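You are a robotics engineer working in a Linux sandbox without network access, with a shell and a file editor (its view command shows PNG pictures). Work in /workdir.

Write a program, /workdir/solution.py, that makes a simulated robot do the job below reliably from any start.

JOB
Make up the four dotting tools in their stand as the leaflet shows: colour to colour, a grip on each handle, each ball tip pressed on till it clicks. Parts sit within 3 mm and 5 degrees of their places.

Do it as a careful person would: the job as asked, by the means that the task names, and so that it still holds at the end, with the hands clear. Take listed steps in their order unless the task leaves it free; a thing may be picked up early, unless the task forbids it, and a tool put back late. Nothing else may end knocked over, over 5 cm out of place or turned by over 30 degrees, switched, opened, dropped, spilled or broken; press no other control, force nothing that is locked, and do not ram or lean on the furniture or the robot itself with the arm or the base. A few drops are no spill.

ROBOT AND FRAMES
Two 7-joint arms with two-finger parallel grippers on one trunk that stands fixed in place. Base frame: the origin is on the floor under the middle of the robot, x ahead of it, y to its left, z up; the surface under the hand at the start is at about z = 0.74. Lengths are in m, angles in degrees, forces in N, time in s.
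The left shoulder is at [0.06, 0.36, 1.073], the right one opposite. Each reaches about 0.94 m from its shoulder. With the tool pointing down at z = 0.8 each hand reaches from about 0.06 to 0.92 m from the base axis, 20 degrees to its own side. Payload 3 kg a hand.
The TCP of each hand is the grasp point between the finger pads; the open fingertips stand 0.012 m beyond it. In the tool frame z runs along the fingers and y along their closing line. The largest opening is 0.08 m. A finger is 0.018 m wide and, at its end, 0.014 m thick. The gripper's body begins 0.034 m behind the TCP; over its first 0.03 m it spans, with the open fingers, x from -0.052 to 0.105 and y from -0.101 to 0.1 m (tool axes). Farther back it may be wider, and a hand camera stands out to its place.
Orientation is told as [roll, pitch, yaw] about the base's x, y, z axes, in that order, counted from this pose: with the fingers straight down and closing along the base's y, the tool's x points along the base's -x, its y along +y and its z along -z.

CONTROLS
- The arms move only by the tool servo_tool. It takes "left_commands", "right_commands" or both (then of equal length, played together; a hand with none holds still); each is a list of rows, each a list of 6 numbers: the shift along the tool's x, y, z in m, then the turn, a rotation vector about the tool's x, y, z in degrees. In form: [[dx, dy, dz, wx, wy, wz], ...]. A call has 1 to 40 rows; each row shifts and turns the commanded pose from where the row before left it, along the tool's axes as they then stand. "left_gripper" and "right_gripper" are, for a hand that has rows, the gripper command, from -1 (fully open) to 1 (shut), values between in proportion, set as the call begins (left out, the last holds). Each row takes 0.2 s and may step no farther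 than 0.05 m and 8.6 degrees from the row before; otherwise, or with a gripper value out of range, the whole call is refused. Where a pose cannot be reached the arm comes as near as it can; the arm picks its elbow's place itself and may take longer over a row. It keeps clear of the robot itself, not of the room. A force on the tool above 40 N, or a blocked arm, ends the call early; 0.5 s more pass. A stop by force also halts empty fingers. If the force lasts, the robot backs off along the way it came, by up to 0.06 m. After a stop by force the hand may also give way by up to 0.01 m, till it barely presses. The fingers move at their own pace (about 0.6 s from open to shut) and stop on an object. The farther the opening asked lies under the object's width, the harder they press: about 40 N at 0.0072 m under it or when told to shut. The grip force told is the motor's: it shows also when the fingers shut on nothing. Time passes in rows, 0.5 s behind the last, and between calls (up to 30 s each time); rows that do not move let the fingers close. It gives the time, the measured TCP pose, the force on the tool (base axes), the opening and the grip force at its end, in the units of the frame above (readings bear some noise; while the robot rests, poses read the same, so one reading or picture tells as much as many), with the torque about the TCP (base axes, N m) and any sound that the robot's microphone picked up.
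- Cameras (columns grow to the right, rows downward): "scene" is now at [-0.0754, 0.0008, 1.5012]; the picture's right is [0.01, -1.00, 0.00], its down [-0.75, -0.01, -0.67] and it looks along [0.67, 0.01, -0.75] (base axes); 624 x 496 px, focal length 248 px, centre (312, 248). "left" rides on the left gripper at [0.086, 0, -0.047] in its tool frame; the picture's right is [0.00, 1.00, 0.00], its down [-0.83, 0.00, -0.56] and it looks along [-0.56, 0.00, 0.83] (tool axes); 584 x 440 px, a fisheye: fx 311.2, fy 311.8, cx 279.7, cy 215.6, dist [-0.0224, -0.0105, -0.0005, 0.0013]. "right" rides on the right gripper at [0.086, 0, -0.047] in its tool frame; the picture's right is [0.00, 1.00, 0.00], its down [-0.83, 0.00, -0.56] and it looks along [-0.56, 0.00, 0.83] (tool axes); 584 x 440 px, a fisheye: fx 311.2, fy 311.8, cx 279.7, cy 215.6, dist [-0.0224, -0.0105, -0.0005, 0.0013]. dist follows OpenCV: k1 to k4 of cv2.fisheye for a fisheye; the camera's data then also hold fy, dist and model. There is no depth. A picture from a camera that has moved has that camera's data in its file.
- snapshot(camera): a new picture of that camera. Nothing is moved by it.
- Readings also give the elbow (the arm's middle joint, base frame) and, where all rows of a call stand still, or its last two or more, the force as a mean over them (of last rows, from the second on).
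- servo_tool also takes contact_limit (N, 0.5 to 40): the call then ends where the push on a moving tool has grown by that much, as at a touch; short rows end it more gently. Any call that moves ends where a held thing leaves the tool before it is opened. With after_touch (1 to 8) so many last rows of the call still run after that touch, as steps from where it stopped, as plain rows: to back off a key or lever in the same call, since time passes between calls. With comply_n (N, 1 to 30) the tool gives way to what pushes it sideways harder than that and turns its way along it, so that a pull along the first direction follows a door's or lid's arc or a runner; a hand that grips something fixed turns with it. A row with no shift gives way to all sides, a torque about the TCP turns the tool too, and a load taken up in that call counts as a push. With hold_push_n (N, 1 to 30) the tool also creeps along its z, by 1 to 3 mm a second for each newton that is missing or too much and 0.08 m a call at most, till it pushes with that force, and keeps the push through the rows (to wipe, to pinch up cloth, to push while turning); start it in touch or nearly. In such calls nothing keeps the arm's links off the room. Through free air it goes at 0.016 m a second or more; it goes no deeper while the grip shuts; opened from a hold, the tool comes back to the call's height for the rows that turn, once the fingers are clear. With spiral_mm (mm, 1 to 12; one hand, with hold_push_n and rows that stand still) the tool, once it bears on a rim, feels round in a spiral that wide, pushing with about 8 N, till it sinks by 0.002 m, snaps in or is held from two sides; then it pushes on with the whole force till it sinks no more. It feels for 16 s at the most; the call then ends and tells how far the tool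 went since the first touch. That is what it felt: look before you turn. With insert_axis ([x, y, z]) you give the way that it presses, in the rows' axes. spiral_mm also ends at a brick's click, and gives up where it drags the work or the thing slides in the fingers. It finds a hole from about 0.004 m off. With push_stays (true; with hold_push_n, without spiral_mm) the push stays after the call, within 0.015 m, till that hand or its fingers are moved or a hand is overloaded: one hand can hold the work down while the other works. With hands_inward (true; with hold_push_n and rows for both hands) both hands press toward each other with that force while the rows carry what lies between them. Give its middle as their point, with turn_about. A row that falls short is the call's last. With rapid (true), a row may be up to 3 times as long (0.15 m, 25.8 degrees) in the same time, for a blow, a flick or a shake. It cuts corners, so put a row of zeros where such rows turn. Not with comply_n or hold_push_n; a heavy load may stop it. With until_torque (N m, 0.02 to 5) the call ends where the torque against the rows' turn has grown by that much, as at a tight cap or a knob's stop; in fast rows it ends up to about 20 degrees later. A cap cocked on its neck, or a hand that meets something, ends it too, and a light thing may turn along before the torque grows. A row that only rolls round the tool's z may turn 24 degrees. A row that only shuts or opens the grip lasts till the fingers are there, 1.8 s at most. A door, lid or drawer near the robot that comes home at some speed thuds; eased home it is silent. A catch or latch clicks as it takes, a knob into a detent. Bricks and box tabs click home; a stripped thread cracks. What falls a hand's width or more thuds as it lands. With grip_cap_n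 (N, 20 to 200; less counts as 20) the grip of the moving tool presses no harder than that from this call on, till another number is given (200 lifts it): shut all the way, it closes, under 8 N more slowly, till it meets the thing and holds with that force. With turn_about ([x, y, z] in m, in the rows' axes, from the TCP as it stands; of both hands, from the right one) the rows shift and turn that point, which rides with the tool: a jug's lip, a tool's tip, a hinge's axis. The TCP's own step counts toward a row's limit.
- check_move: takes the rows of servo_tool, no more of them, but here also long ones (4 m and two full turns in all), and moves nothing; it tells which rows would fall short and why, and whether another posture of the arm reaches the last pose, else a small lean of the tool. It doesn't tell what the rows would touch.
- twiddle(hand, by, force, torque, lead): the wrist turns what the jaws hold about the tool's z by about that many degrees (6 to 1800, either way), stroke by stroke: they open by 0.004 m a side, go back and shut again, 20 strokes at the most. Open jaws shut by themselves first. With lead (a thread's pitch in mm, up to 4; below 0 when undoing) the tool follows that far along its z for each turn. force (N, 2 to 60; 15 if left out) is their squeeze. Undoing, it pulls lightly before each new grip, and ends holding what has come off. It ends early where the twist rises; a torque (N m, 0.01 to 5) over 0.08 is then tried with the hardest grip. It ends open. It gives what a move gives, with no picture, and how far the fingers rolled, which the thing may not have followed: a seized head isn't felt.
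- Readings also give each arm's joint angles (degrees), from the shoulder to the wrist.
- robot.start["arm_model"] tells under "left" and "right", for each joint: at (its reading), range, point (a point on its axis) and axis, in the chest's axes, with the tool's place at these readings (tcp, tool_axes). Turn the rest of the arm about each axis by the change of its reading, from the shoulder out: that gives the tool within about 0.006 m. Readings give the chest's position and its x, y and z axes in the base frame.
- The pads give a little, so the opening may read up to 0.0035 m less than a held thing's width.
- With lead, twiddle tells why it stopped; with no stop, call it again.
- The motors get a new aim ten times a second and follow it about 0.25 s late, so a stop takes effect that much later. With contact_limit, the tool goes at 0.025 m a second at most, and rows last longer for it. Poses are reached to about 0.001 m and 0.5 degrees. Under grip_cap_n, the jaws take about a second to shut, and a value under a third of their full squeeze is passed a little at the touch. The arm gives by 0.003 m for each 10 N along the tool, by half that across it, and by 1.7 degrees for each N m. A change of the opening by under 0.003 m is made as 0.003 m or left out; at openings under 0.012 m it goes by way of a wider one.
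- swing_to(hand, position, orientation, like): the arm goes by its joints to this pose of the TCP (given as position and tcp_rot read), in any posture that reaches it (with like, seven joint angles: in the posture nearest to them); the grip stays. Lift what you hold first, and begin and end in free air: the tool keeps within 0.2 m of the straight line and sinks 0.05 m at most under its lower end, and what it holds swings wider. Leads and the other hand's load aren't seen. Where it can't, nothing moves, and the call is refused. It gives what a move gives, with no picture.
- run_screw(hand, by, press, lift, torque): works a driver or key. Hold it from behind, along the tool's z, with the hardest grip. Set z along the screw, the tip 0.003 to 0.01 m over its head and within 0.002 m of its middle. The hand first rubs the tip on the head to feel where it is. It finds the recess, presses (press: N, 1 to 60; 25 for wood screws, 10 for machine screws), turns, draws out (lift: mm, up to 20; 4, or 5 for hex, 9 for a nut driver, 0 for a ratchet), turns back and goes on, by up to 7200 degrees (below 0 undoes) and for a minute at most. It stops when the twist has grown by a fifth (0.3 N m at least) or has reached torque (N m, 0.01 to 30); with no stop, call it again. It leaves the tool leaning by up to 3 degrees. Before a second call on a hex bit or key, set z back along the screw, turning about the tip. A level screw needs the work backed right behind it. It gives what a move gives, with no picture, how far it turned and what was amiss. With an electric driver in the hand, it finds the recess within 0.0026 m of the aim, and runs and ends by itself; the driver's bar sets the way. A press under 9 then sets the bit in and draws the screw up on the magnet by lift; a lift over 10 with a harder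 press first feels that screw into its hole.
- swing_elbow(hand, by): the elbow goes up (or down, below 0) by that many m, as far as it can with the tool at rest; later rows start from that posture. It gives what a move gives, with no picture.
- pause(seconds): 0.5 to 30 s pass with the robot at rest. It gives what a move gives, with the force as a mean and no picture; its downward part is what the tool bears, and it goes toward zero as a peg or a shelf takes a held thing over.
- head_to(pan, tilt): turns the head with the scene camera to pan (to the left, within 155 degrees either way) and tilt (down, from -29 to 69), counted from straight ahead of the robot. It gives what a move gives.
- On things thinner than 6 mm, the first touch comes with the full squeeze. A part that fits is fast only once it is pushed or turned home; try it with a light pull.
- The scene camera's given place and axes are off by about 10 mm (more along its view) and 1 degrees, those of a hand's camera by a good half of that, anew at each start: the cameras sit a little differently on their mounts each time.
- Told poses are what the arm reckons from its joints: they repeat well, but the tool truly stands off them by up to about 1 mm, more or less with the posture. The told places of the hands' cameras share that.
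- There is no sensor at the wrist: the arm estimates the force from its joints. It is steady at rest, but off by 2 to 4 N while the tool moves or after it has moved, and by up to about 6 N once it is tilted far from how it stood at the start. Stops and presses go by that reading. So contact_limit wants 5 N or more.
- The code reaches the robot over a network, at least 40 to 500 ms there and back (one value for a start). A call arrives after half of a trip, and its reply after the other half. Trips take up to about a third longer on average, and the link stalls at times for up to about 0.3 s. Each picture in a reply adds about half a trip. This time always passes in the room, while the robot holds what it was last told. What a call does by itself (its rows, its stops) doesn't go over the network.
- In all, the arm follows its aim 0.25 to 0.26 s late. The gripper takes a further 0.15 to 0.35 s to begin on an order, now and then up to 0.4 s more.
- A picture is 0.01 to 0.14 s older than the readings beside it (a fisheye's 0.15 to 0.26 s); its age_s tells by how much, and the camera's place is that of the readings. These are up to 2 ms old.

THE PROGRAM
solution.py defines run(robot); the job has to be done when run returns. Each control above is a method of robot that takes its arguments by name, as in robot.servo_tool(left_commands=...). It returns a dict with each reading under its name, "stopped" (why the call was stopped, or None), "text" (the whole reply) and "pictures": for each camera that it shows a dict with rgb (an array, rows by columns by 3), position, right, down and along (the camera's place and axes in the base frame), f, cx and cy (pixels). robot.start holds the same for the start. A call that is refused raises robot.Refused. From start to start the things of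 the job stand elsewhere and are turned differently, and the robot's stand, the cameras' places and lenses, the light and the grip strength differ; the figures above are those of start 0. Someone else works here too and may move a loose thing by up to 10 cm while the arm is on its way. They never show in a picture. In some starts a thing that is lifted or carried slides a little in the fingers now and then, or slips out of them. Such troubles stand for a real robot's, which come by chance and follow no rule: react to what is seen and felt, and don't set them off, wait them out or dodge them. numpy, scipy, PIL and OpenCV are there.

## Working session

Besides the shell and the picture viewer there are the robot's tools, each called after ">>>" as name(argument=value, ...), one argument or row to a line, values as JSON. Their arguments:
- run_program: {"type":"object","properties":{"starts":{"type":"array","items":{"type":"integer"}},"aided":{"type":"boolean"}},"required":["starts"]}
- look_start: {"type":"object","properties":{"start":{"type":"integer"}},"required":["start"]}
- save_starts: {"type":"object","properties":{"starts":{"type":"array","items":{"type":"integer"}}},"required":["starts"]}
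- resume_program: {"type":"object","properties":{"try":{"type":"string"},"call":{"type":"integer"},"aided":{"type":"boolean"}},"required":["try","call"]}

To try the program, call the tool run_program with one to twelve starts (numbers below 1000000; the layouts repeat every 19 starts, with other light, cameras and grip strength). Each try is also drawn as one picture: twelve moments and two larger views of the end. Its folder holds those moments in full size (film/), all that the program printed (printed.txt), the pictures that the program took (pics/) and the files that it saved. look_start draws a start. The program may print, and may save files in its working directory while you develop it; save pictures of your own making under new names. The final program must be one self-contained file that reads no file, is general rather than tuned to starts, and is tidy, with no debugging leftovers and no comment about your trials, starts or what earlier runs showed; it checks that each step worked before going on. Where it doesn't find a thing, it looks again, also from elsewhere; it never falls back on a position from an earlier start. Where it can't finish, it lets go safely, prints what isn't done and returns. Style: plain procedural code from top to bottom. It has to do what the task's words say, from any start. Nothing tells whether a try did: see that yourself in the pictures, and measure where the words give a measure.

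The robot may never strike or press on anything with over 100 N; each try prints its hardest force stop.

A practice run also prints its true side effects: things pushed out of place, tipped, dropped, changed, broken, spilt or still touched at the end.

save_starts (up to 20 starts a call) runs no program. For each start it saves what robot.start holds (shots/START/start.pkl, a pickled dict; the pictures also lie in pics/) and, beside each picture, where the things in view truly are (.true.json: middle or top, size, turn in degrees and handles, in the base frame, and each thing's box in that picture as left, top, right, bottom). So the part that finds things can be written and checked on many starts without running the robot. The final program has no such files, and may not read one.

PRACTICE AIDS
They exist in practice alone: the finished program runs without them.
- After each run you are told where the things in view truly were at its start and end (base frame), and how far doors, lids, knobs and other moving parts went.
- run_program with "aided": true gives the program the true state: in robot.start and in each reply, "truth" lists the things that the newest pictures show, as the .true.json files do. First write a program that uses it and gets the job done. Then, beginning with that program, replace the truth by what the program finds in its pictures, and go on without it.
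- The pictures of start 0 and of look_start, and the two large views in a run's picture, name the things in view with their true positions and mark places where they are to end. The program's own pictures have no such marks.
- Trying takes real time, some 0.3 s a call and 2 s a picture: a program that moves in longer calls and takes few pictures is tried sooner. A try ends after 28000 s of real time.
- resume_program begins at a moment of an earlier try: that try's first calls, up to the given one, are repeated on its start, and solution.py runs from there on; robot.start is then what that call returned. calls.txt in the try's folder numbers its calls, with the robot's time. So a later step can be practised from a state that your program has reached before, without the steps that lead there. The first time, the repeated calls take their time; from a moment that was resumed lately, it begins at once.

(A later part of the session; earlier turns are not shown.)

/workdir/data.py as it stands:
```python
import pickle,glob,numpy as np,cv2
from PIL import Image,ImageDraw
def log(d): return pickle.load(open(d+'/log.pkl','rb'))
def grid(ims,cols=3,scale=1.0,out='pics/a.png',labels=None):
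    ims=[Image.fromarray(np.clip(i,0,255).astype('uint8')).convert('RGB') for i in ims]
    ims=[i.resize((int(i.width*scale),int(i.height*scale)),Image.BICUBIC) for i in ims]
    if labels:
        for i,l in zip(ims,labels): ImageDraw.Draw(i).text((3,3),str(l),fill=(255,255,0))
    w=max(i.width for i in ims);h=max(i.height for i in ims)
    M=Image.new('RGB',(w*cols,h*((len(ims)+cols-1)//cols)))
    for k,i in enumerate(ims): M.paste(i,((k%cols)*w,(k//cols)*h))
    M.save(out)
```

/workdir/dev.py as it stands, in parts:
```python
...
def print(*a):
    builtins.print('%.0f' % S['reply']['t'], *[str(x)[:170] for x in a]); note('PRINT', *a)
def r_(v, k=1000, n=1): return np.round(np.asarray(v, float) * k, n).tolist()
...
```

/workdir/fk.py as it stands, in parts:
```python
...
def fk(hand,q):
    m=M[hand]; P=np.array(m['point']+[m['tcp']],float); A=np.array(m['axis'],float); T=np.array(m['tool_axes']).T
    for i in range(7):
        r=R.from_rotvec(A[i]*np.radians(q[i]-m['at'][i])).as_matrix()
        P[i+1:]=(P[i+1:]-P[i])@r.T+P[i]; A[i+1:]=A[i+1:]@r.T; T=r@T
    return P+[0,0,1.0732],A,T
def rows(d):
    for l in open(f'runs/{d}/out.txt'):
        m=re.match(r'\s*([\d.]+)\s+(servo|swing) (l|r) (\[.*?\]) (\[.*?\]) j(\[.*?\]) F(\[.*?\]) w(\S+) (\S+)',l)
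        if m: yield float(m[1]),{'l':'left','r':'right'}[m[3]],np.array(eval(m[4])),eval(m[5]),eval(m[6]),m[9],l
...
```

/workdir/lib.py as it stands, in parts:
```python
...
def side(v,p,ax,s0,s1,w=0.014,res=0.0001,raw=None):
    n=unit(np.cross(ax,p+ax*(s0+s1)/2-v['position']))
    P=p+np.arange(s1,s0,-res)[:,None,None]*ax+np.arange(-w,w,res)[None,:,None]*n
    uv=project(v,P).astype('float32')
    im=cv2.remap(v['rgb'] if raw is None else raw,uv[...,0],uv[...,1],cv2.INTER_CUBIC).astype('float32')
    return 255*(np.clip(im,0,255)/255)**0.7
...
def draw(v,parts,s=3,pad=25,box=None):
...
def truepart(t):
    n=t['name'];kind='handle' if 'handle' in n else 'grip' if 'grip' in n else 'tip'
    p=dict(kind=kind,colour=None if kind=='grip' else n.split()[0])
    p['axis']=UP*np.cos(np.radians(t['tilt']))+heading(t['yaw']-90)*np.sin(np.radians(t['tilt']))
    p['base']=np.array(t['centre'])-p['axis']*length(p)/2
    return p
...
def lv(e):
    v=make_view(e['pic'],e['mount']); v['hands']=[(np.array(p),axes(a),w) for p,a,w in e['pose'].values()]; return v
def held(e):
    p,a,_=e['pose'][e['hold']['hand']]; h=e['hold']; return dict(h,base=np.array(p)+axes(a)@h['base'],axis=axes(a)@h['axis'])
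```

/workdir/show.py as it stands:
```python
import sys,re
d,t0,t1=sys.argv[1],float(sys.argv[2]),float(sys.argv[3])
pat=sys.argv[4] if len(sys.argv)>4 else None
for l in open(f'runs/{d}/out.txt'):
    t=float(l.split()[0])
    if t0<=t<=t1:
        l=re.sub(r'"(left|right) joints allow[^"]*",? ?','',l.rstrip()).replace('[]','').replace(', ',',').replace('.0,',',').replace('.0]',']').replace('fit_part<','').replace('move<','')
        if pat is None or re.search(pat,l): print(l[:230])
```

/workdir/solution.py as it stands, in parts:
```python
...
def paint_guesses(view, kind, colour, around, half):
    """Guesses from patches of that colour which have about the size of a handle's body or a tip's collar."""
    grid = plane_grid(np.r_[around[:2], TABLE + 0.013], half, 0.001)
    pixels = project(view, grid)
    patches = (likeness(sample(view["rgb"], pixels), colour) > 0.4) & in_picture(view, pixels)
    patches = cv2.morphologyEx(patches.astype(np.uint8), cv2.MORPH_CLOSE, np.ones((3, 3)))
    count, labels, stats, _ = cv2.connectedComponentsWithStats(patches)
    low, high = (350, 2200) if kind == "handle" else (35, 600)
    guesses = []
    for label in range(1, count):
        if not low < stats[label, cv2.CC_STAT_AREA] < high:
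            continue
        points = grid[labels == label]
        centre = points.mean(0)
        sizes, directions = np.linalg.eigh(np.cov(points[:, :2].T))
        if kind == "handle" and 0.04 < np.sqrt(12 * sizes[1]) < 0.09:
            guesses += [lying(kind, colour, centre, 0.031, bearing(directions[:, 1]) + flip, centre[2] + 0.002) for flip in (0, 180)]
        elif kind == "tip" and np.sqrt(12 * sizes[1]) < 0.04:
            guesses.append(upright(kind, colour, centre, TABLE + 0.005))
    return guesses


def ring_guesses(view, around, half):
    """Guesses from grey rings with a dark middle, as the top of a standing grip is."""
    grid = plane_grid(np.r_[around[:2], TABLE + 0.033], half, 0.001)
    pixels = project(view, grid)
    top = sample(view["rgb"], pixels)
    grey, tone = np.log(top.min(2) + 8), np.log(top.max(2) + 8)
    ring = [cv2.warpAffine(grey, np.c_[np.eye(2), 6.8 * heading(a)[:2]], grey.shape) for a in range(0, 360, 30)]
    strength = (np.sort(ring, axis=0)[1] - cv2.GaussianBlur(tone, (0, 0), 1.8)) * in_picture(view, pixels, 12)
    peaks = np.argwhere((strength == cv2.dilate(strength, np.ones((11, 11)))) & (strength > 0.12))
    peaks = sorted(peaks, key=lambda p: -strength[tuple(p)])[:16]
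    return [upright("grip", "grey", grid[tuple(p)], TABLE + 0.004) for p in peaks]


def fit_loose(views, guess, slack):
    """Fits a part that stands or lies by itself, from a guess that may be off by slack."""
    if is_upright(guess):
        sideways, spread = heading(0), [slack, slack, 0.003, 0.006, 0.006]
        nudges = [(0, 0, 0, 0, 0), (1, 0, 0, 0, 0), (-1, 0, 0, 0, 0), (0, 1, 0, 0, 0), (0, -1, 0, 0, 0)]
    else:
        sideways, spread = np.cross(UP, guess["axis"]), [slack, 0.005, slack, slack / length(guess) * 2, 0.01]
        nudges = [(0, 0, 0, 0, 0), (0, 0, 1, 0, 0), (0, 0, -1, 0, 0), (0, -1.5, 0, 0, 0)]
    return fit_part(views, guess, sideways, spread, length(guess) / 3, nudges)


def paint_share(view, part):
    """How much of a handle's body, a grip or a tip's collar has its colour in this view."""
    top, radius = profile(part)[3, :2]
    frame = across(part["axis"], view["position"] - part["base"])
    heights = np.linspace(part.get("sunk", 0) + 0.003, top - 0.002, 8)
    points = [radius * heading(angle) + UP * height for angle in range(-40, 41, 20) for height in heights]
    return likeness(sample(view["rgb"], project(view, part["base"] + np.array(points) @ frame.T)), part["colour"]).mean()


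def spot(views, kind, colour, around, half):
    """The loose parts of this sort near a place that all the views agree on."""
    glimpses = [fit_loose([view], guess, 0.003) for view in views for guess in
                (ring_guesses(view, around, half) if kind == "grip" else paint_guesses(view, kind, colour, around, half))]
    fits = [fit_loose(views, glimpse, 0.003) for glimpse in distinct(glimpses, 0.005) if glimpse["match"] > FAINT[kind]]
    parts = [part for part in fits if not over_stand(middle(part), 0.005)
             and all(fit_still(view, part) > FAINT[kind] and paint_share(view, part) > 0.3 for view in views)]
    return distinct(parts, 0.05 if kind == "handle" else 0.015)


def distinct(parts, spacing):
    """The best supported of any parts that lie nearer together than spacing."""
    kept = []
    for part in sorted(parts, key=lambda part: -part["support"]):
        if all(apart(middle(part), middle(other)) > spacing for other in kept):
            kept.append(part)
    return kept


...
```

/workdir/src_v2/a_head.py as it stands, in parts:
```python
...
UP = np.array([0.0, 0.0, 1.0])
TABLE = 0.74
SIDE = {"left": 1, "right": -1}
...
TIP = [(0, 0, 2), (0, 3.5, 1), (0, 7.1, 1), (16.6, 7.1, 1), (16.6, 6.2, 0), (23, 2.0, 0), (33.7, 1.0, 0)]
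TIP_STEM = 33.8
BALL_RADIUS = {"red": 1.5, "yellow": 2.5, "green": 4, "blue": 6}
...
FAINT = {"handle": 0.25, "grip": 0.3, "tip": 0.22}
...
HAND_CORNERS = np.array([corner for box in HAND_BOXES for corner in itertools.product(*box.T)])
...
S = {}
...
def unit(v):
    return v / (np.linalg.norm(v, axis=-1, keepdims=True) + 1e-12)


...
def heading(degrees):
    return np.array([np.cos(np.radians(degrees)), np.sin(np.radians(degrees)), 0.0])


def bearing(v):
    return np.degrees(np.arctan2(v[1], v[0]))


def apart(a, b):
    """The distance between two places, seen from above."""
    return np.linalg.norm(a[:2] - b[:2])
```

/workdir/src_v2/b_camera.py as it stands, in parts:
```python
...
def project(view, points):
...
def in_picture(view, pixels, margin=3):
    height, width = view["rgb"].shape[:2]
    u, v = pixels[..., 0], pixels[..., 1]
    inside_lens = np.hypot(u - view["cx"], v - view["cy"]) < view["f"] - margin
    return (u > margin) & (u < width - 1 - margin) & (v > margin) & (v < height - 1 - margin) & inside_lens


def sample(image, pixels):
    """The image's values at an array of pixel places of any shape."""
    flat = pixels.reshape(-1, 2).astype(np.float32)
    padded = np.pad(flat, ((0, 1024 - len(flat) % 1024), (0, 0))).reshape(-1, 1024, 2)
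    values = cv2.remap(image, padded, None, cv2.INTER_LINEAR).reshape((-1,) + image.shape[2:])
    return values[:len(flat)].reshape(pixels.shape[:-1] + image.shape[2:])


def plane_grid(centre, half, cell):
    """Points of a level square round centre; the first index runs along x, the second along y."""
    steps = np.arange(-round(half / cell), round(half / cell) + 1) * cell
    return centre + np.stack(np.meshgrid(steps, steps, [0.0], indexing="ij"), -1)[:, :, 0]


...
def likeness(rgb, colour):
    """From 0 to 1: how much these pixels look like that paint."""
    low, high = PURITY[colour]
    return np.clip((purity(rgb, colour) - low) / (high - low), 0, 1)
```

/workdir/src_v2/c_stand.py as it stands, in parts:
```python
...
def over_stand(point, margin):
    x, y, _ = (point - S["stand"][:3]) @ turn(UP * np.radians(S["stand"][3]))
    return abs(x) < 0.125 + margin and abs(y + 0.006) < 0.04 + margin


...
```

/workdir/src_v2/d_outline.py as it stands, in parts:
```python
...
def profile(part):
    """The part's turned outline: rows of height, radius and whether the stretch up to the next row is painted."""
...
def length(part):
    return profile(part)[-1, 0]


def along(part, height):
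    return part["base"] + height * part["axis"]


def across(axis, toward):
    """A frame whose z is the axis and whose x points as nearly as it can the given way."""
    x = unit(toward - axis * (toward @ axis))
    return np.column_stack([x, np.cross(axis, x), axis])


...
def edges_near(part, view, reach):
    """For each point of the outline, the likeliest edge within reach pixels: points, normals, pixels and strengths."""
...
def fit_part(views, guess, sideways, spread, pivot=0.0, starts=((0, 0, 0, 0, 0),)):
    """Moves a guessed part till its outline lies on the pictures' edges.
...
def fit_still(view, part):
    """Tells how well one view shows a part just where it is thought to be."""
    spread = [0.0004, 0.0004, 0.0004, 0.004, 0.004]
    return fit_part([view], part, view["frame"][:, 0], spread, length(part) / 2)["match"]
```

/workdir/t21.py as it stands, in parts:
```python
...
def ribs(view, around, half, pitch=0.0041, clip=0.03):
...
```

```bash
cd /workdir; cat runs/013_start98/printed.txt | cut -c1-200; python3 show.py 013_start98 100 330 'servo r|swing|PRINT|=====' | cut -c1-175 | sed 's/F\[[^]]*\] //' | head -90
```

```text
228 green handle: the handle does not show in its place
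306 red handle: the right hand was stopped: stopped in row 28 (right hand): the arm was blocked; the commanded pose is now the measured one
334 red handle: the right hand was stopped: stopped in row 7 (right hand): the arm was blocked; the commanded pose is now the measured one
375 red handle: the handle has slid in the fingers
400 red handle: the table is not felt under the hand
421 red handle: the table is not felt under the hand
444 red handle: the table is not felt under the hand
467 red handle: the table is not felt under the hand
491 Stopped: the table is not felt under the hand
502 Not done: red handle, red grip, red tip, yellow grip, yellow tip, green grip, green tip, blue grip, blue tip
 100.1   servo r [619.9,39.6,999.6] [-0.2,-10.4,90.1] j[-6,34,48,96,-20,55,-44] w11.9 travel<hand_over<bring 
 111.5   servo r [620,39.5,999.4] [-0.1,-10.4,90.1] j[-6,34,48,96,-20,55,-44] w34.9 set_jaws<hand_over<bring 
 112.5   servo r [619.8,29.4,1058.7] [-0.1,-10.4,90.1] j[-9,30,51,93,-16,61,-46] w34.9 shift<hand_over<bring 
 116.4   servo r [519.6,-390.7,1000.3] [-0.1,0.2,-0.1] j[-40,-12,36,140,9,50,-10] w34.9 travel<park<hand_over 
 136.8 ===== handle green
 177.7   servo r [681.1,-74.4,959.8] [-0.2,15.2,-0.2] j[-3,46,38,74,-19,82,35] w34.9 travel<lookouts<sightings_of 
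 179.4   servo r [686.1,13.9,959.5] [-0.2,15.2,-0.2] j[11,56,36,54,-20,89,38] w34.9 travel<lookouts<sightings_of 
 182.1   servo r [682.7,-21.1,905.4] [0.1,0,-0.5] j[1,45,36,86,-29,59,44] w30.0 travel<take<pick_up 
 184.1   servo r [682.3,-20.5,803.4] [0.1,0,-0.5] j[4,54,31,85,-32,50,46] w30.0 take<pick_up<bring 
 185.2   servo r [683.4,-20.5,794.7] [0.1,0,0.4] j[4,55,32,84,-34,50,46] w30.0 settle<take<pick_up 
 187.6   servo r [683.4,-20.9,753.6] [0.1,0.1,0.4] j[5,60,30,82,-35,47,46] w30.0 shift<take<pick_up 
 189.5   servo r [683.5,-21,753.8] [0.1,0.1,0.4] j[5,60,30,82,-35,47,46] w11.9 set_jaws<close_on<take 
 190.7   servo r [683.1,-20.7,802.7] [0.1,0.1,0.3] j[4,54,31,85,-33,50,46] w11.9 shift<take<pick_up 
 195.3   servo r [620.5,40.5,1000.6] [0,-10,89.8] j[-15,43,61,94,-34,60,-36] w11.9 travel<hand_over<bring 
 206.9   servo r [620.4,40.4,1000.7] [0,-9.8,89.8] j[-14,42,61,94,-34,60,-36] w34.9 set_jaws<hand_over<bring 
 207.9   servo r [620,30.1,1059.9] [-0.1,-9.8,89.8] j[-17,38,65,92,-29,65,-39] w34.9 shift<hand_over<bring 
 211.8   servo r [520.7,-390.1,1000.3] [0.2,0,0.1] j[-68,-20,63,140,23,52,-21] w34.9 travel<park<hand_over 
 227.7 PRINT green handle: the handle does not show in its place
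 240.1   servo r [520.8,-389.9,1000.3] [0.2,0,0.1] j[-67,-20,62,140,23,52,-21] w30.0 set_jaws<recover<fit_on 
 246.6 ===== handle yellow
 270.4   servo r [619.5,-122.7,1046.8] [53,26.9,31.1] j[-31,50,59,81,10,96,8] w30.0 travel<hand_over<bring ['ELBOW -0.438']
 272.0   servo r [619.2,-75.5,1001.1] [52.9,26.9,31.1] j[-26,55,58,81,8,90,9] w30.0 hand_over<bring<fit_on ['ELBOW -0.420']
 273.4   servo r [618.1,-54.2,979.6] [53,26.9,31.1] j[-23,57,57,80,7,87,9] w30.0 hand_over<bring<fit_on 
 274.9   servo r [618.6,-35.3,961.6] [53,26.9,31.1] j[-20,59,56,79,6,86,9] w30.0 hand_over<bring<fit_on 
 276.9   servo r [618.7,-35.5,961.6] [52.7,27,30.9] j[-20,59,56,79,6,86,10] w8.5 set_jaws<close_on<hand_over 
 289.5   servo r [864,-9.8,978.1] [-0.3,40.3,-162.2] j[-9,72,63,61,-85,43,-141] w8.5 travel<line_up<seat 
 291.9   servo r [865.1,-10.6,875.4] [-0.2,40.3,-162.2] j[-6,79,56,57,-88,35,-138] w8.5 line_up<seat<bring 
 293.2   servo r [864.1,-10.5,858.2] [-0.3,40.3,-162.2] j[-5,80,55,56,-89,34,-137] w8.5 settle<line_up<seat 
 294.0   servo r [864.2,-11.7,859.8] [-0.2,40.3,-162.2] j[-5,80,55,56,-89,34,-137] w8.5 shift<settle<line_up 
 296.6   servo r [864.5,-11.4,828.7] [-0.2,40.3,-162.2] j[-4,85,56,52,-91,33,-138] w8.5 shift<slide_home<seat ["stopped in row 10 (right hand): the force on th
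 298.2   servo r [864.5,-11.5,828.6] [-0.2,40.3,-162.2] j[-4,85,56,52,-91,33,-138] w30.5 set_jaws<let_go<seat 
 299.8   servo r [864.6,-11.8,888.2] [-0.2,40.3,-162.2] j[-6,78,57,58,-88,36,-138] w30.5 let_go<seat<bring 
 299.8 ===== handle red
 306.2   servo r [525.7,-373.2,996.3] [-0.2,2.1,11.2] j[-110,21,110,137,-25,55,6] w30.5 travel<park<lookouts ['the right forearm leant on something,up to 22 N','s
 306.2 PRINT red handle: the right hand was stopped: stopped in row 28 (right hand): the arm was blocked; the commanded pose is now the measured one
 311.2   servo r [525.8,-373.3,996.4] [-0.2,2.1,11.2] j[-110,21,110,137,-25,55,6] w30.5 set_jaws<recover<fit_on ['the right forearm leant on something,up to 9 N',
```

```bash
cd /workdir; cat fk.py | head -40; grep -h "swing" runs/*/out.txt | cut -c1-260 | head
```

```text
import pickle,numpy as np,re,glob
from scipy.spatial.transform import Rotation as R
M=pickle.load(open('shots/12/start.pkl','rb'))['arm_model']
def fk(hand,q):
    m=M[hand]; P=np.array(m['point']+[m['tcp']],float); A=np.array(m['axis'],float); T=np.array(m['tool_axes']).T
    for i in range(7):
        r=R.from_rotvec(A[i]*np.radians(q[i]-m['at'][i])).as_matrix()
        P[i+1:]=(P[i+1:]-P[i])@r.T+P[i]; A[i+1:]=A[i+1:]@r.T; T=r@T
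    return P+[0,0,1.0732],A,T
def rows(d):
    for l in open(f'runs/{d}/out.txt'):
        m=re.match(r'\s*([\d.]+)\s+(servo|swing) (l|r) (\[.*?\]) (\[.*?\]) j(\[.*?\]) F(\[.*?\]) w(\S+) (\S+)',l)
        if m: yield float(m[1]),{'l':'left','r':'right'}[m[3]],np.array(eval(m[4])),eval(m[5]),eval(m[6]),m[9],l
if __name__=='__main__':
    np.set_printoptions(precision=3,suppress=True)
    for q in ([-38,48,70,134,-17,9,-56],[-42,66,75,115,-38,29,-50],[-44,51,73,119,-10,27,-68],[-6,6,0,126,0,49,-6]):
        P,A,T=fk('right',q); print(q,'j3',P[2],'elbow',P[3],'wrist',P[4],'j7',P[6],'tcp',P[7])
    for d in sorted(glob.glob('runs/011*')):
        d=d[5:]; best=[]
        for t,h,p,a,q,tag,l in rows(d):
            P,A,T=fk(h,q)
            if h=='right': best.append((P[3][1].round(3),P[3].round(2).tolist(),t,tag))
        print(d,min(best))
 131.8   swing r [599.5, -420.2, 979.9] [0.0, 0.1, 0.2] j[-6.0, 6.0, 0.0, 126.0, 0.0, 49.0, -7.0] F[0.5, 3.5, -1.2] w11.8 swing_back<recover<fit_on<fit_on ['the right forearm leant on something, up to 16 N', 'hardest press of base, trunk or arm so far: 39 N']
 392.9   swing l [599.5, 421.4, 979.9] [0.0, 0.0, -0.2] j[-5.0, 6.0, -1.0, 126.0, 0.0, 48.0, -7.0] F[-2.2, -2.2, 0.5] w29.8 swing_back<recover<fit_on<fit_on ['hardest press of base, trunk or arm so far: 39 N']
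 810.1   swing r [599.8, -420.3, 979.8] [0.0, 0.0, -0.1] j[-4.0, 6.0, -2.0, 126.0, 0.0, 48.0, -6.0] F[0.2, -0.5, 0.3] w30.0 swing_back<recover<fit_on<fit_on 
 241.9   swing r [617.9, -9.5, 952.1] [0.4, -45.6, 90.1] j[-42.0, 66.0, 75.0, 115.0, -37.0, 30.0, -50.0] F[0.9, 0.0, 1.4] w30.0 swing_back<recover<fit_on<fit_on ['the right forearm leant on something, up to 42 N', 'hardest press of base, trunk or arm so far: 6
 255.9   swing r [600.0, -419.9, 980.3] [0.0, -0.1, -0.1] j[-8.0, 6.0, 1.0, 126.0, -0.0, 48.0, -6.0] F[1.5, 1.4, 3.1] w30.0 swing_back<recover<fit_on<fit_on ['the right forearm leant on something, up to 12 N', 'hardest press of base, trunk or arm so far: 63 N'
 341.3   swing l [599.7, 420.6, 980.1] [-0.2, -0.1, -0.1] j[-5.0, 6.0, -1.0, 126.0, 0.0, 48.0, -7.0] F[1.4, 0.5, 0.1] w29.6 swing_back<recover<fit_on<fit_on 
 409.2   swing r [519.9, -390.0, 1000.2] [-0.1, -0.1, -0.2] j[-3.0, -10.0, -1.0, 141.0, -0.0, 49.0, -3.0] F[1.1, -0.8, -0.4] w11.8 swing_back<recover<fit_on<fit_on 
 706.8   swing r [520.2, -389.5, 1000.1] [0.0, -0.3, 0.0] j[-1.0, -10.0, -2.0, 141.0, -0.0, 48.0, -3.0] F[0.6, 0.6, 0.8] w30.0 swing_back<recover<fit_on<fit_on ['the right forearm leant on something, up to 22 N']
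 341.0   swing r [520.2, -390.3, 1000.5] [-0.2, -0.2, 0.1] j[-3.0, -9.0, -1.0, 141.0, -0.0, 49.0, -4.0] F[0.8, 1.8, -0.2] w30.5 swing_back<recover<fit_on<fit_on ['the right forearm leant on something, up to 5 N']
 324.7   swing r [520.3, -390.2, 1000.2] [0.1, -0.2, -0.1] j[-1.0, -9.0, -3.0, 141.0, -0.0, 48.0, -3.0] F[-1.4, -1.8, -0.8] w29.6 swing_back<recover<fit_on<run ['the right forearm leant on something, up to 15 N']
```

```bash
cd /workdir; cat > t22.py <<'E'
from fk import *
exec(open('src/a_head.py').read())
np.set_printoptions(precision=3,suppress=True)
goal={'right':np.array([-2,-10,-2,141,0,48,-3.]),'left':np.array([2,-10,2,141,0,48,3.])}
res=[]
for d in sorted(glob.glob('runs/01[23]*')):
    d=d[5:];last={}
    for t,h,p,a,q,tag,l in rows(d):
        if h in last and ('park' in tag or 'let_go' in last[h][1]) and 'park' not in last[h][1]:
            q0=np.array(last[h][0],float);E=[];Y=[];Z=[];D=[]
            p0=fk(h,q0)[0][7];p1=fk(h,goal[h])[0][7]
            for s in np.linspace(0,1,15):
                P,A,T=fk(h,q0+s*(goal[h]-q0));C=P[7]+HAND_CORNERS@T.T
                E.append(P[3][1]);Y.append(C[:,1].min());Z.append(C[:,2].min()-min(p0[2],p1[2]));u=unit(p1-p0);D.append(np.linalg.norm(np.cross(P[7]-p0,u)))
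            res.append((h,d,t,min(E),E[0],min(Y),min(Z),max(D),q0))
        last[h]=(q,tag)
for h in SIDE:
    R_=[r for r in res if r[0]==h];print(h,len(R_))
    for k in ((3,5,6) if h=='right' else (6,)):
        for r in sorted(R_,key=lambda r:r[k])[:3]: print(k,r[1:3],np.array(r[3:8]),r[8])
    for r in sorted(R_,key=lambda r:-r[7])[:3]: print('dev',r[1:3],np.array(r[3:8]),r[8])
E
python3 t22.py
```

```text
left 179
6 ('013_start99', 319.9) [ 0.349  0.54   0.01  -0.198  0.202] [-49.  76.  83. 116. -51.  39. -42.]
6 ('013_start102', 237.4) [ 0.349  0.539  0.011 -0.197  0.2  ] [-49.  75.  83. 116. -51.  39. -42.]
6 ('013_start108', 279.6) [ 0.349  0.539  0.011 -0.197  0.2  ] [-49.  75.  83. 116. -51.  39. -42.]
dev ('012_start4', 993.7) [ 0.1    0.154 -0.046 -0.012  0.368] [-129.  -73.  129.   72.   58.   61.   -7.]
dev ('012_start4', 997.7) [ 0.108  0.152 -0.023 -0.012  0.346] [-127.  -68.  126.   75.   56.   65.   -7.]
dev ('012_start4', 739.5) [ 0.06   0.06  -0.215 -0.012  0.344] [-97. -66. 130.  89.  60.  54.  12.]
right 436
3 ('013_start105', 674.7) [-0.539 -0.416 -0.535 -0.014  0.307] [ 157.  -57. -129.   63.  -36.   91.   22.]
3 ('013_start105', 703.9) [-0.516 -0.429 -0.495 -0.012  0.182] [ 150.  -48. -120.  114.  -54.   52.    5.]
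3 ('013_start105', 657.9) [-0.368 -0.265 -0.495 -0.034  0.031] [ 67.  18. -62. 121.  19.  67.  -6.]
5 ('013_start105', 674.7) [-0.539 -0.416 -0.535 -0.014  0.307] [ 157.  -57. -129.   63.  -36.   91.   22.]
5 ('012_start12', 43.1) [-0.364 -0.292 -0.495 -0.012  0.045] [  5.  39.  34.  96. -26.  53. -50.]
5 ('012_start12', 94.0) [-0.364 -0.245 -0.495 -0.012  0.064] [ 20.  49.  11.  81. -11.  50.   4.]
6 ('012_start3', 561.0) [-0.364 -0.313 -0.495 -0.064  0.038] [  7.  46.   9.  70.  38. 102.  -7.]
6 ('012_start3', 664.7) [-0.364 -0.301 -0.495 -0.06   0.04 ] [ 13.  44.  -3.  69.  44. 107.  -9.]
6 ('012_start3', 690.3) [-0.364 -0.301 -0.495 -0.059  0.039] [ 14.  44.  -6.  69.  46. 108. -10.]
dev ('013_start105', 674.7) [-0.539 -0.416 -0.535 -0.014  0.307] [ 157.  -57. -129.   63.  -36.   91.   22.]
dev ('013_start105', 703.9) [-0.516 -0.429 -0.495 -0.012  0.182] [ 150.  -48. -120.  114.  -54.   52.    5.]
dev ('013_start105', 296.6) [-0.365 -0.182 -0.495 -0.012  0.104] [ 41.  65. -29.  56.  29.  65. -10.]
```

```bash
cd /workdir; python3 show.py 013_start98 345 402 'CHECK|PIC|close_on|PRINT|set_down' | cut -c1-175 | sed 's/F\[[^]]*\] //' | head -40
```

```text
 350.1 PIC 80 left hand_over<bring<fit_on<fit_on
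 350.1 CHECK_HOLD handle red base[31.3,-0.8,3.4] axis[-57.3,0,0.2] m=0.50 s=0.5 slid -0.2
 355.0 PIC 81 right hand_over<bring<fit_on<fit_on
 356.4 PIC 82 right hand_over<bring<fit_on<fit_on
 357.9 PIC 83 right hand_over<bring<fit_on<fit_on
 360.1   servo r [619.3,-37,962] [49.4,20.9,22.3] j[9,36,11,89,42,82,-11] w8.5 set_jaws<close_on<hand_over 
 362.6 PIC 84 right hand_over<bring<fit_on<fit_on
 362.6 CHECK_HOLD handle red base[-43.9,0.2,72.7] axis[29.5,0.1,-49.1] m=0.63 s=1.2 slid 5.2
 372.7 PIC 85 right line_up<seat<bring<fit_on
 372.7 CHECK_HOLD handle red base[-45.1,1,71.6] axis[30.4,0,-48.6] m=0.53 s=1.2 slid 4.9
 375.3 PIC 86 right line_up<seat<bring<fit_on
 375.3 CHECK_HOLD handle red base[-55.6,-0.3,90.2] axis[30,0.1,-48.8] m=0.27 s=1.2 slid 26.2
 375.3 PRINT red handle: the handle has slid in the fingers
 390.4 PIC 87 right lookouts<free_spot<set_down<bring
 392.1 PIC 88 right lookouts<free_spot<set_down<bring
 392.1 PIC 89 right set_down<bring<fit_on<fit_on
 392.1 CHECK_HOLD handle red base[-56.9,-0.8,85.2] axis[31.2,0.2,-48] m=0.46 s=1.5 slid 22.7
 396.8   servo r [722,-62.1,867.6] [0.4,33,108.2] j[21,53,16,71,-47,74,-56] w8.5 travel<set_down<bring 
 400.1   servo r [721.5,-61.5,827] [0.4,33,108.2] j[22,56,15,70,-48,72,-54] w8.5 shift<set_down<bring 
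 400.1 PRINT red handle: the table is not felt under the hand
```

```bash
cd /workdir; cat > t23.py <<'E'
from lib import *
L=log('runs/013_start98')
ims=[]
for i in (84,85,86,89):
    e=L[i];v=lv(e);p=held(L[85]) if False else None
    h=L[86]['hold'];e2=dict(e,hold=h);h2=dict(e,hold=L[87]['hold'])
    ims.append(draw(v,[held(e2),held(h2)],s=2.5,box=(200,60,370,340)))
grid(ims,4,1)
E
python3 t23.py
```

```text
(no output)
```

View /workdir/pics/a.png

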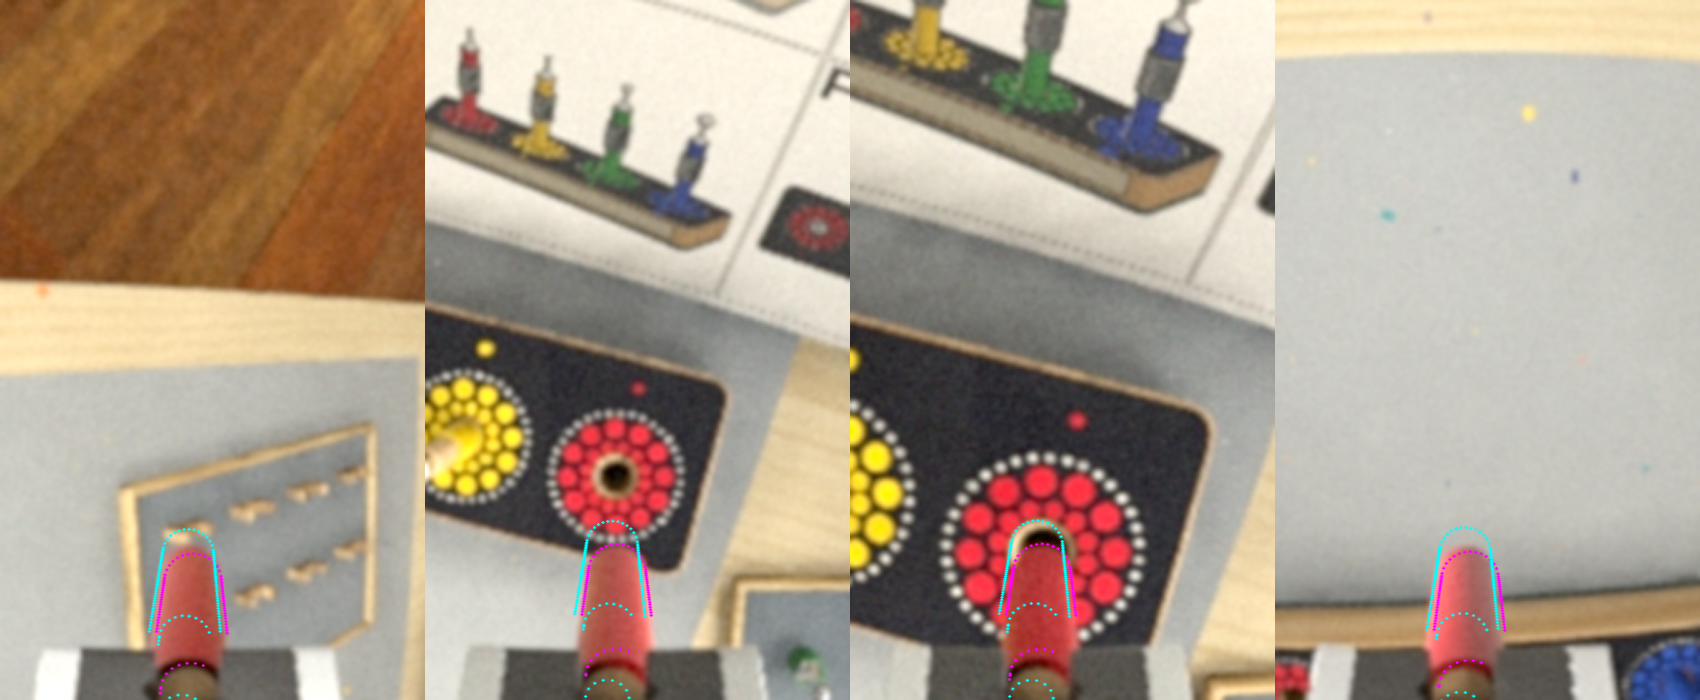

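```bash
cd /workdir; cat > src/e_spot.py <<'E'


# ---------------------------------------------------------------- spotting loose parts

def upright(kind, colour, place, floor):
    return dict(kind=kind, colour=colour, base=np.r_[place[:2], floor], axis=UP)


def lying(kind, colour, place, height, yaw):
    """A part on its side, with this height of its own at that place."""
    return dict(kind=kind, colour=colour, base=place - height * heading(yaw), axis=heading(yaw))


def is_upright(part):
    return part["axis"][2] > 0.7


def middle(part):
    return along(part, length(part) / 2)


def paint_guesses(view, kind, colour, around, half):
    """Guesses from patches of that colour which have about the size of a handle's body or a tip's collar."""
    grid = plane_grid(np.r_[around[:2], TABLE + 0.013], half, 0.001)
    pixels = project(view, grid)
    patches = (likeness(sample(view["rgb"], pixels), colour) > 0.4) & in_picture(view, pixels)
    patches = cv2.morphologyEx(patches.astype(np.uint8), cv2.MORPH_CLOSE, np.ones((3, 3)))
    count, labels, stats, _ = cv2.connectedComponentsWithStats(patches)
    smallest, largest, longest = (300, 2200, 0.09) if kind == "handle" else (35, 600, 0.04)
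    guesses = []
    for label in 1 + np.flatnonzero(stats[1:, cv2.CC_STAT_AREA] > smallest):
        points = grid[labels == label]
        centre = points.mean(0)
        sizes, directions = np.linalg.eigh(np.cov(points[:, :2].T))
        extent = np.sqrt(12 * sizes[1])
        if len(points) > largest or extent > longest:
            continue
        if kind == "handle":
            foot = centre + (extent / 2 - 0.009) * heading(bearing(view["position"] - centre))
            guesses.append(upright(kind, colour, foot, TABLE))
            guesses += [lying(kind, colour, centre + UP * 0.002, 0.031, bearing(directions[:, 1]) + flip) for flip in (0, 180)]
        else:
            turned = [lying(kind, colour, centre - UP * 0.003, 0.008, yaw) for yaw in range(0, 360, 15)]
            guesses.append(upright(kind, colour, centre, TABLE + 0.005))
            guesses += sorted(turned, key=lambda guess: -edges_near(guess, view, 3)[3].sum())[:3]
    return guesses


def peaks(strength, least, most):
    """The places of a map's highest peaks."""
    places = np.argwhere((strength == cv2.dilate(strength, np.ones((11, 11)))) & (strength > least))
    return sorted(map(tuple, places), key=lambda place: -strength[place])[:most]


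def ring_guesses(view, around, half):
    """Guesses from grey rings with a dark middle, as the top of a standing grip is."""
    grid = plane_grid(np.r_[around[:2], TABLE + 0.033], half, 0.001)
    pixels = project(view, grid)
    top = sample(view["rgb"], pixels)
    grey, tone = np.log(top.min(2) + 8), np.log(top.max(2) + 8)
    ring = [cv2.warpAffine(grey, np.c_[np.eye(2), 6.8 * heading(a)[:2]], grey.shape) for a in range(0, 360, 30)]
    strength = (np.sort(ring, axis=0)[1] - cv2.GaussianBlur(tone, (0, 0), 1.8)) * in_picture(view, pixels, 12)
    return [upright("grip", "grey", grid[place], TABLE + 0.004) for place in peaks(strength, 0.12, 16)]


def ribbing(view, grid, yaws):
    """For each yaw, a map of how clearly the ribs of a grip that lies that way show."""
    pixels = project(view, grid)
    tone = np.log(sample(view["rgb"], pixels).mean(2) + 8)
    fine = np.clip((tone - cv2.GaussianBlur(tone, (0, 0), 1.5)) / 0.03, -1, 1) * in_picture(view, pixels)
    phases = [np.float32(2 * np.pi / RIB_PITCH * (grid @ heading(yaw))) for yaw in yaws]
    return np.array([np.hypot(*(cv2.GaussianBlur(fine * wave(phase), (0, 0), 5) for wave in (np.cos, np.sin))) for phase in phases])


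def rib_guesses(view, around, half):
    grid, yaws = plane_grid(np.r_[around[:2], TABLE + 0.018], half, 0.001), range(-84, 91, 12)
    maps = ribbing(view, grid, yaws)
    return [lying("grip", "grey", grid[place] - UP * 0.006, 0.0144, yaws[maps.argmax(0)[place]]) for place in peaks(maps.max(0), 0.24, 5)]


def fit_loose(views, guess, slack):
    """Fits a part that stands or lies by itself, from a guess that may be off by slack."""
    if is_upright(guess):
        sideways, spread = heading(0), [slack, slack, 0.003, 0.006, 0.006]
        nudges = [(0, 0, 0, 0, 0), (1, 0, 0, 0, 0), (-1, 0, 0, 0, 0), (0, 1, 0, 0, 0), (0, -1, 0, 0, 0)]
    else:
        sideways, spread = np.cross(UP, guess["axis"]), [slack, 0.005, slack, 2 * slack / length(guess), slack / length(guess)]
        nudges = [(0, 0, 0, 0, 0), (0, 0, 1, 0, 0), (0, 0, -1, 0, 0), (0, -1.5, 0, 0, 0)]
    return fit_part(views, guess, sideways, spread, length(guess) / 3, nudges)


def paint_share(view, part):
    """How much of a handle's body, a grip or a tip's collar has its colour in this view."""
    top, radius = profile(part)[3, :2]
    frame = across(part["axis"], view["position"] - part["base"])
    heights = np.linspace(part.get("sunk", 0) + 0.003, top - 0.002, 8)
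    points = [radius * heading(angle) + UP * height for angle in range(-40, 41, 20) for height in heights]
    return likeness(sample(view["rgb"], project(view, part["base"] + np.array(points) @ frame.T)), part["colour"]).mean()


def shows(view, part):
    """Whether this view shows a loose part just there: its outline, its colour and a lying grip's ribs."""
    if part["kind"] == "grip" and not is_upright(part):
        if ribbing(view, plane_grid(middle(part) + UP * 0.007, 0.015, 0.001), [bearing(part["axis"])]).max() < 0.22:
            return False
    return fit_still(view, part) > FAINT[part["kind"]] and paint_share(view, part) > 0.3


def spot(views, kind, colour, around, half):
    """The loose parts of this sort near a place that all the views agree on."""
    glimpses = []
    for view in views:
        if kind == "grip":
            guesses = ring_guesses(view, around, half) + rib_guesses(view, around, half)
        else:
            guesses = paint_guesses(view, kind, colour, around, half)
        glimpses += [fit_loose([view], guess, 0.003) for guess in guesses if not over_stand(middle(guess), 0)]
    fits = [fit_loose(views, glimpse, 0.003) for glimpse in distinct(glimpses, 0.005) if glimpse["match"] > FAINT[kind]]
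    parts = [part for part in fits if not over_stand(middle(part), 0.005) and all(shows(view, part) for view in views)]
    return distinct(parts, {"handle": 0.05, "grip": 0.015, "tip": 0.03}[kind])


def distinct(parts, spacing):
    """The best supported of any parts that lie nearer together than spacing."""
    kept = []
    for part in sorted(parts, key=lambda part: -part["support"]):
        if all(apart(middle(part), middle(other)) > spacing for other in kept):
            kept.append(part)
    return kept
E
sed -i 's/^TIP_STEM = 33.8/TIP_STEM = 33.8\nRIB_PITCH = 0.004/' src/a_head.py
cat > t24.py <<'E'
from lib import *
import sys
def tp(t):
    p=truepart(t)
    if p['kind']=='grip': p['colour']='grey'
    return p
for d in sorted(glob.glob('runs/'+sys.argv[1])):
    L=log(d)
    for i,e in enumerate(L[:-1]):
        if 'drop' in e and 'drop' in L[i+1]:
            k,c,q=e['drop'];S['stand']=e['stand'];V=[lv(e),lv(L[i+1])];t0=time.time()
            P=spot(V,k,'grey' if k=='grip' else c,q,0.24)
            name={'grip':'grey finger grip','tip':c+' ball tip','handle':c+' tool handle'}[k]
            T=[t for t in L[i+1]['truth'] if t['name']==name]
            out=[]
            for t in T:
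                if k=='grip' and t['tilt']<20 and t['centre'][2]<0.77: 
                    P=[p for p in P if not (is_upright(p) and apart(middle(p),np.array(t['centre']))<0.005)];continue
                m=[p for p in P if apart(middle(p),np.array(t['centre']))<0.02]
                if m:
                    p=m[0];P.remove(p) if False else None;P=[x for x in P if x is not p]
                    a=np.degrees(np.arccos(np.clip(abs(p['axis']@tp(t)['axis']) if k=='grip' else p['axis']@tp(t)['axis'],-1,1)))
                    out.append('tilt%d m%.2f err%s ang%.0f'%(t['tilt'],p['match'],np.round((middle(p)-t['centre'])*1000,1),a))
                else: out.append('MISS tilt%d %s'%(t['tilt'],t['centre']))
            if out or P: print(d[-2:],i,k,c,out,['FALSE %s %.2f up=%d'%(np.round(middle(p),2),p['match'],is_upright(p)) for p in P],'%.0fs'%(time.time()-t0))
E
python3 t24.py '014*'
```

```text
t0 93 grip red ['tilt90 m0.50 err[-4.2 -2.8  2.8] ang5'] [] 2s
t0 101 tip blue ['tilt92 m0.45 err[-0.2 -0.3 -0.4] ang168'] [] 4s
t0 109 tip green ['tilt90 m0.60 err[-0.5 -1.8  0.4] ang179'] [] 3s
t0 117 tip yellow ['MISS tilt0 [0.593, -0.088, 0.759]'] [] 1s
t0 125 tip red ['tilt90 m0.70 err[-0.1 -1.4 -0.4] ang179'] [] 1s
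t1 89 grip yellow ['tilt90 m0.55 err[1.1 1.7 2.1] ang10'] [] 1s
t1 97 grip red ['tilt90 m0.55 err[-0.4  1.3  1.1] ang4'] ['FALSE [ 0.72 -0.01  0.76] 0.31 up=1'] 2s
t1 105 tip blue ['tilt92 m0.60 err[ 0.8 -0.1 -0.7] ang178'] [] 2s
t1 113 tip green ['tilt90 m0.65 err[ 1.   0.7 -0.8] ang179'] [] 1s
t1 125 tip yellow ['tilt90 m0.67 err[ 0.5 -0.7  0.7] ang5'] [] 1s
t1 133 tip red ['tilt90 m0.70 err[ 0.1 -0.5  1.3] ang7'] [] 1s
t2 73 grip red ['MISS tilt0 [0.645, -0.061, 0.793]'] [] 1s
t2 81 grip yellow ['MISS tilt0 [0.645, -0.061, 0.793]'] [] 1s
t2 89 grip green ['MISS tilt0 [0.645, -0.061, 0.793]'] [] 1s
t2 97 grip blue ['tilt90 m0.60 err[-1.5 -1.6  0.6] ang7', 'MISS tilt0 [0.645, -0.061, 0.793]'] [] 1s
t2 105 tip red ['tilt90 m0.72 err[-1.1 -0.4  1.2] ang1'] [] 1s
t2 113 tip yellow ['MISS tilt0 [0.536, -0.11, 0.797]'] [] 0s
t2 121 tip green ['tilt90 m0.62 err[-1.1 -0.7  0.7] ang2'] [] 1s
t2 129 tip blue ['tilt92 m0.60 err[-0.3 -1.3  0.2] ang176'] ['FALSE [ 0.38 -0.12  0.75] 0.51 up=0'] 1s
t4 73 grip blue ['tilt90 m0.52 err[ 1.8 -1.1 -2.5] ang12'] [] 1s
t4 81 grip green ['tilt90 m0.69 err[0.9 0.7 1.2] ang1', 'MISS tilt90 [0.514, -0.192, 0.749]'] [] 1s
t4 93 grip red ['tilt90 m0.58 err[ 0.7  0.4 -4.4] ang2', 'MISS tilt90 [0.514, -0.192, 0.749]', 'tilt90 m0.50 err[ 1.7 -1.  -4.8] ang1'] [] 1s
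t4 101 tip blue ['tilt92 m0.60 err[ 0.7  0.2 -0.9] ang156'] ['FALSE [ 0.79 -0.01  0.77] 0.24 up=1'] 1s
t4 111 tip green ['tilt0 m0.40 err[ 0.4 -0.3  1.3] ang0'] [] 1s
t4 121 tip yellow ['tilt0 m0.50 err[1.  0.4 2.2] ang0'] [] 0s
t4 131 tip red ['tilt35 m0.38 err[-14.8  -0.  -12. ] ang123'] [] 2s
t5 91 grip yellow ['MISS tilt0 [0.67, 0.028, 0.793]'] [] 1s
t5 99 grip red ['tilt90 m0.57 err[0.1 0.7 1.8] ang1', 'MISS tilt0 [0.67, 0.028, 0.793]'] [] 1s
t5 113 tip green ['MISS tilt90 [0.701, 0.056, 0.785]'] [] 0s
t5 139 tip red ['tilt90 m0.45 err[ 4.1 10.2 14. ] ang90'] [] 1s
t6 81 grip green ['tilt90 m0.60 err[-1.2 -1.7 -0. ] ang6'] [] 1s
t6 89 grip yellow ['tilt90 m0.69 err[-0.7 -0.9  1.4] ang3', 'tilt90 m0.44 err[-0.4 -2.  -1.3] ang2'] ['FALSE [ 0.57 -0.22  0.76] 0.38 up=1'] 1s
t6 97 grip red ['MISS tilt90 [0.575, -0.238, 0.749]', 'MISS tilt90 [0.538, -0.067, 0.749]'] [] 1s
t6 105 tip blue ['MISS tilt0 [0.661, 0.043, 0.801]'] [] 2s
t6 113 tip green ['tilt90 m0.70 err[-0.6 -0.7 -1.3] ang179'] [] 1s
t6 121 tip yellow ['tilt90 m0.56 err[-1.  -0.5  0.6] ang0'] [] 1s
t6 129 tip red ['tilt0 m0.40 err[-1.2 -1.9  2.2] ang0'] [] 1s
```

```bash
cd /workdir; cat > t25.py <<'E'
from lib import *
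import sys
ims=[];lab=[]
for spec in sys.argv[1:]:
    d,i,x,y=spec.split(',');L=log(glob.glob('runs/'+d)[0]);i=int(i);e=L[i]
    k,c,q=e['drop'];S['stand']=e['stand'];V=[lv(e),lv(L[i+1])];at=np.array([float(x),float(y),0.755])
    P=[p for p in spot(V,k,'grey' if k=='grip' else c,q,0.24) if apart(middle(p),at)<0.04]
    for v in V:
        u=project(v,at).astype(int);u=np.clip(u,45,[539,395]);box=(u[0]-45,u[1]-45,u[0]+45,u[1]+45)
        far=dict(kind='grip',colour='grey',base=at+[0.1,0,0],axis=UP)
        ims.append(draw(v,P or [far],s=2.6,box=box));lab.append(d[-2:]+' %d'%i)
grid(ims,6,1,labels=lab)
E
python3 t25.py 014_start0,101,0.737,0.113 014_start0,109,0.599,-0.061 014_start0,117,0.593,-0.088 014_start6,97,0.575,-0.238 014_start5,139,0.654,0.005 014_start4,131,0.733,-0.256 014_start2,129,0.403,-0.134 014_start4,101,0.706,-0.168 014_start4,81,0.514,-0.192
```

```text
(no output)
```

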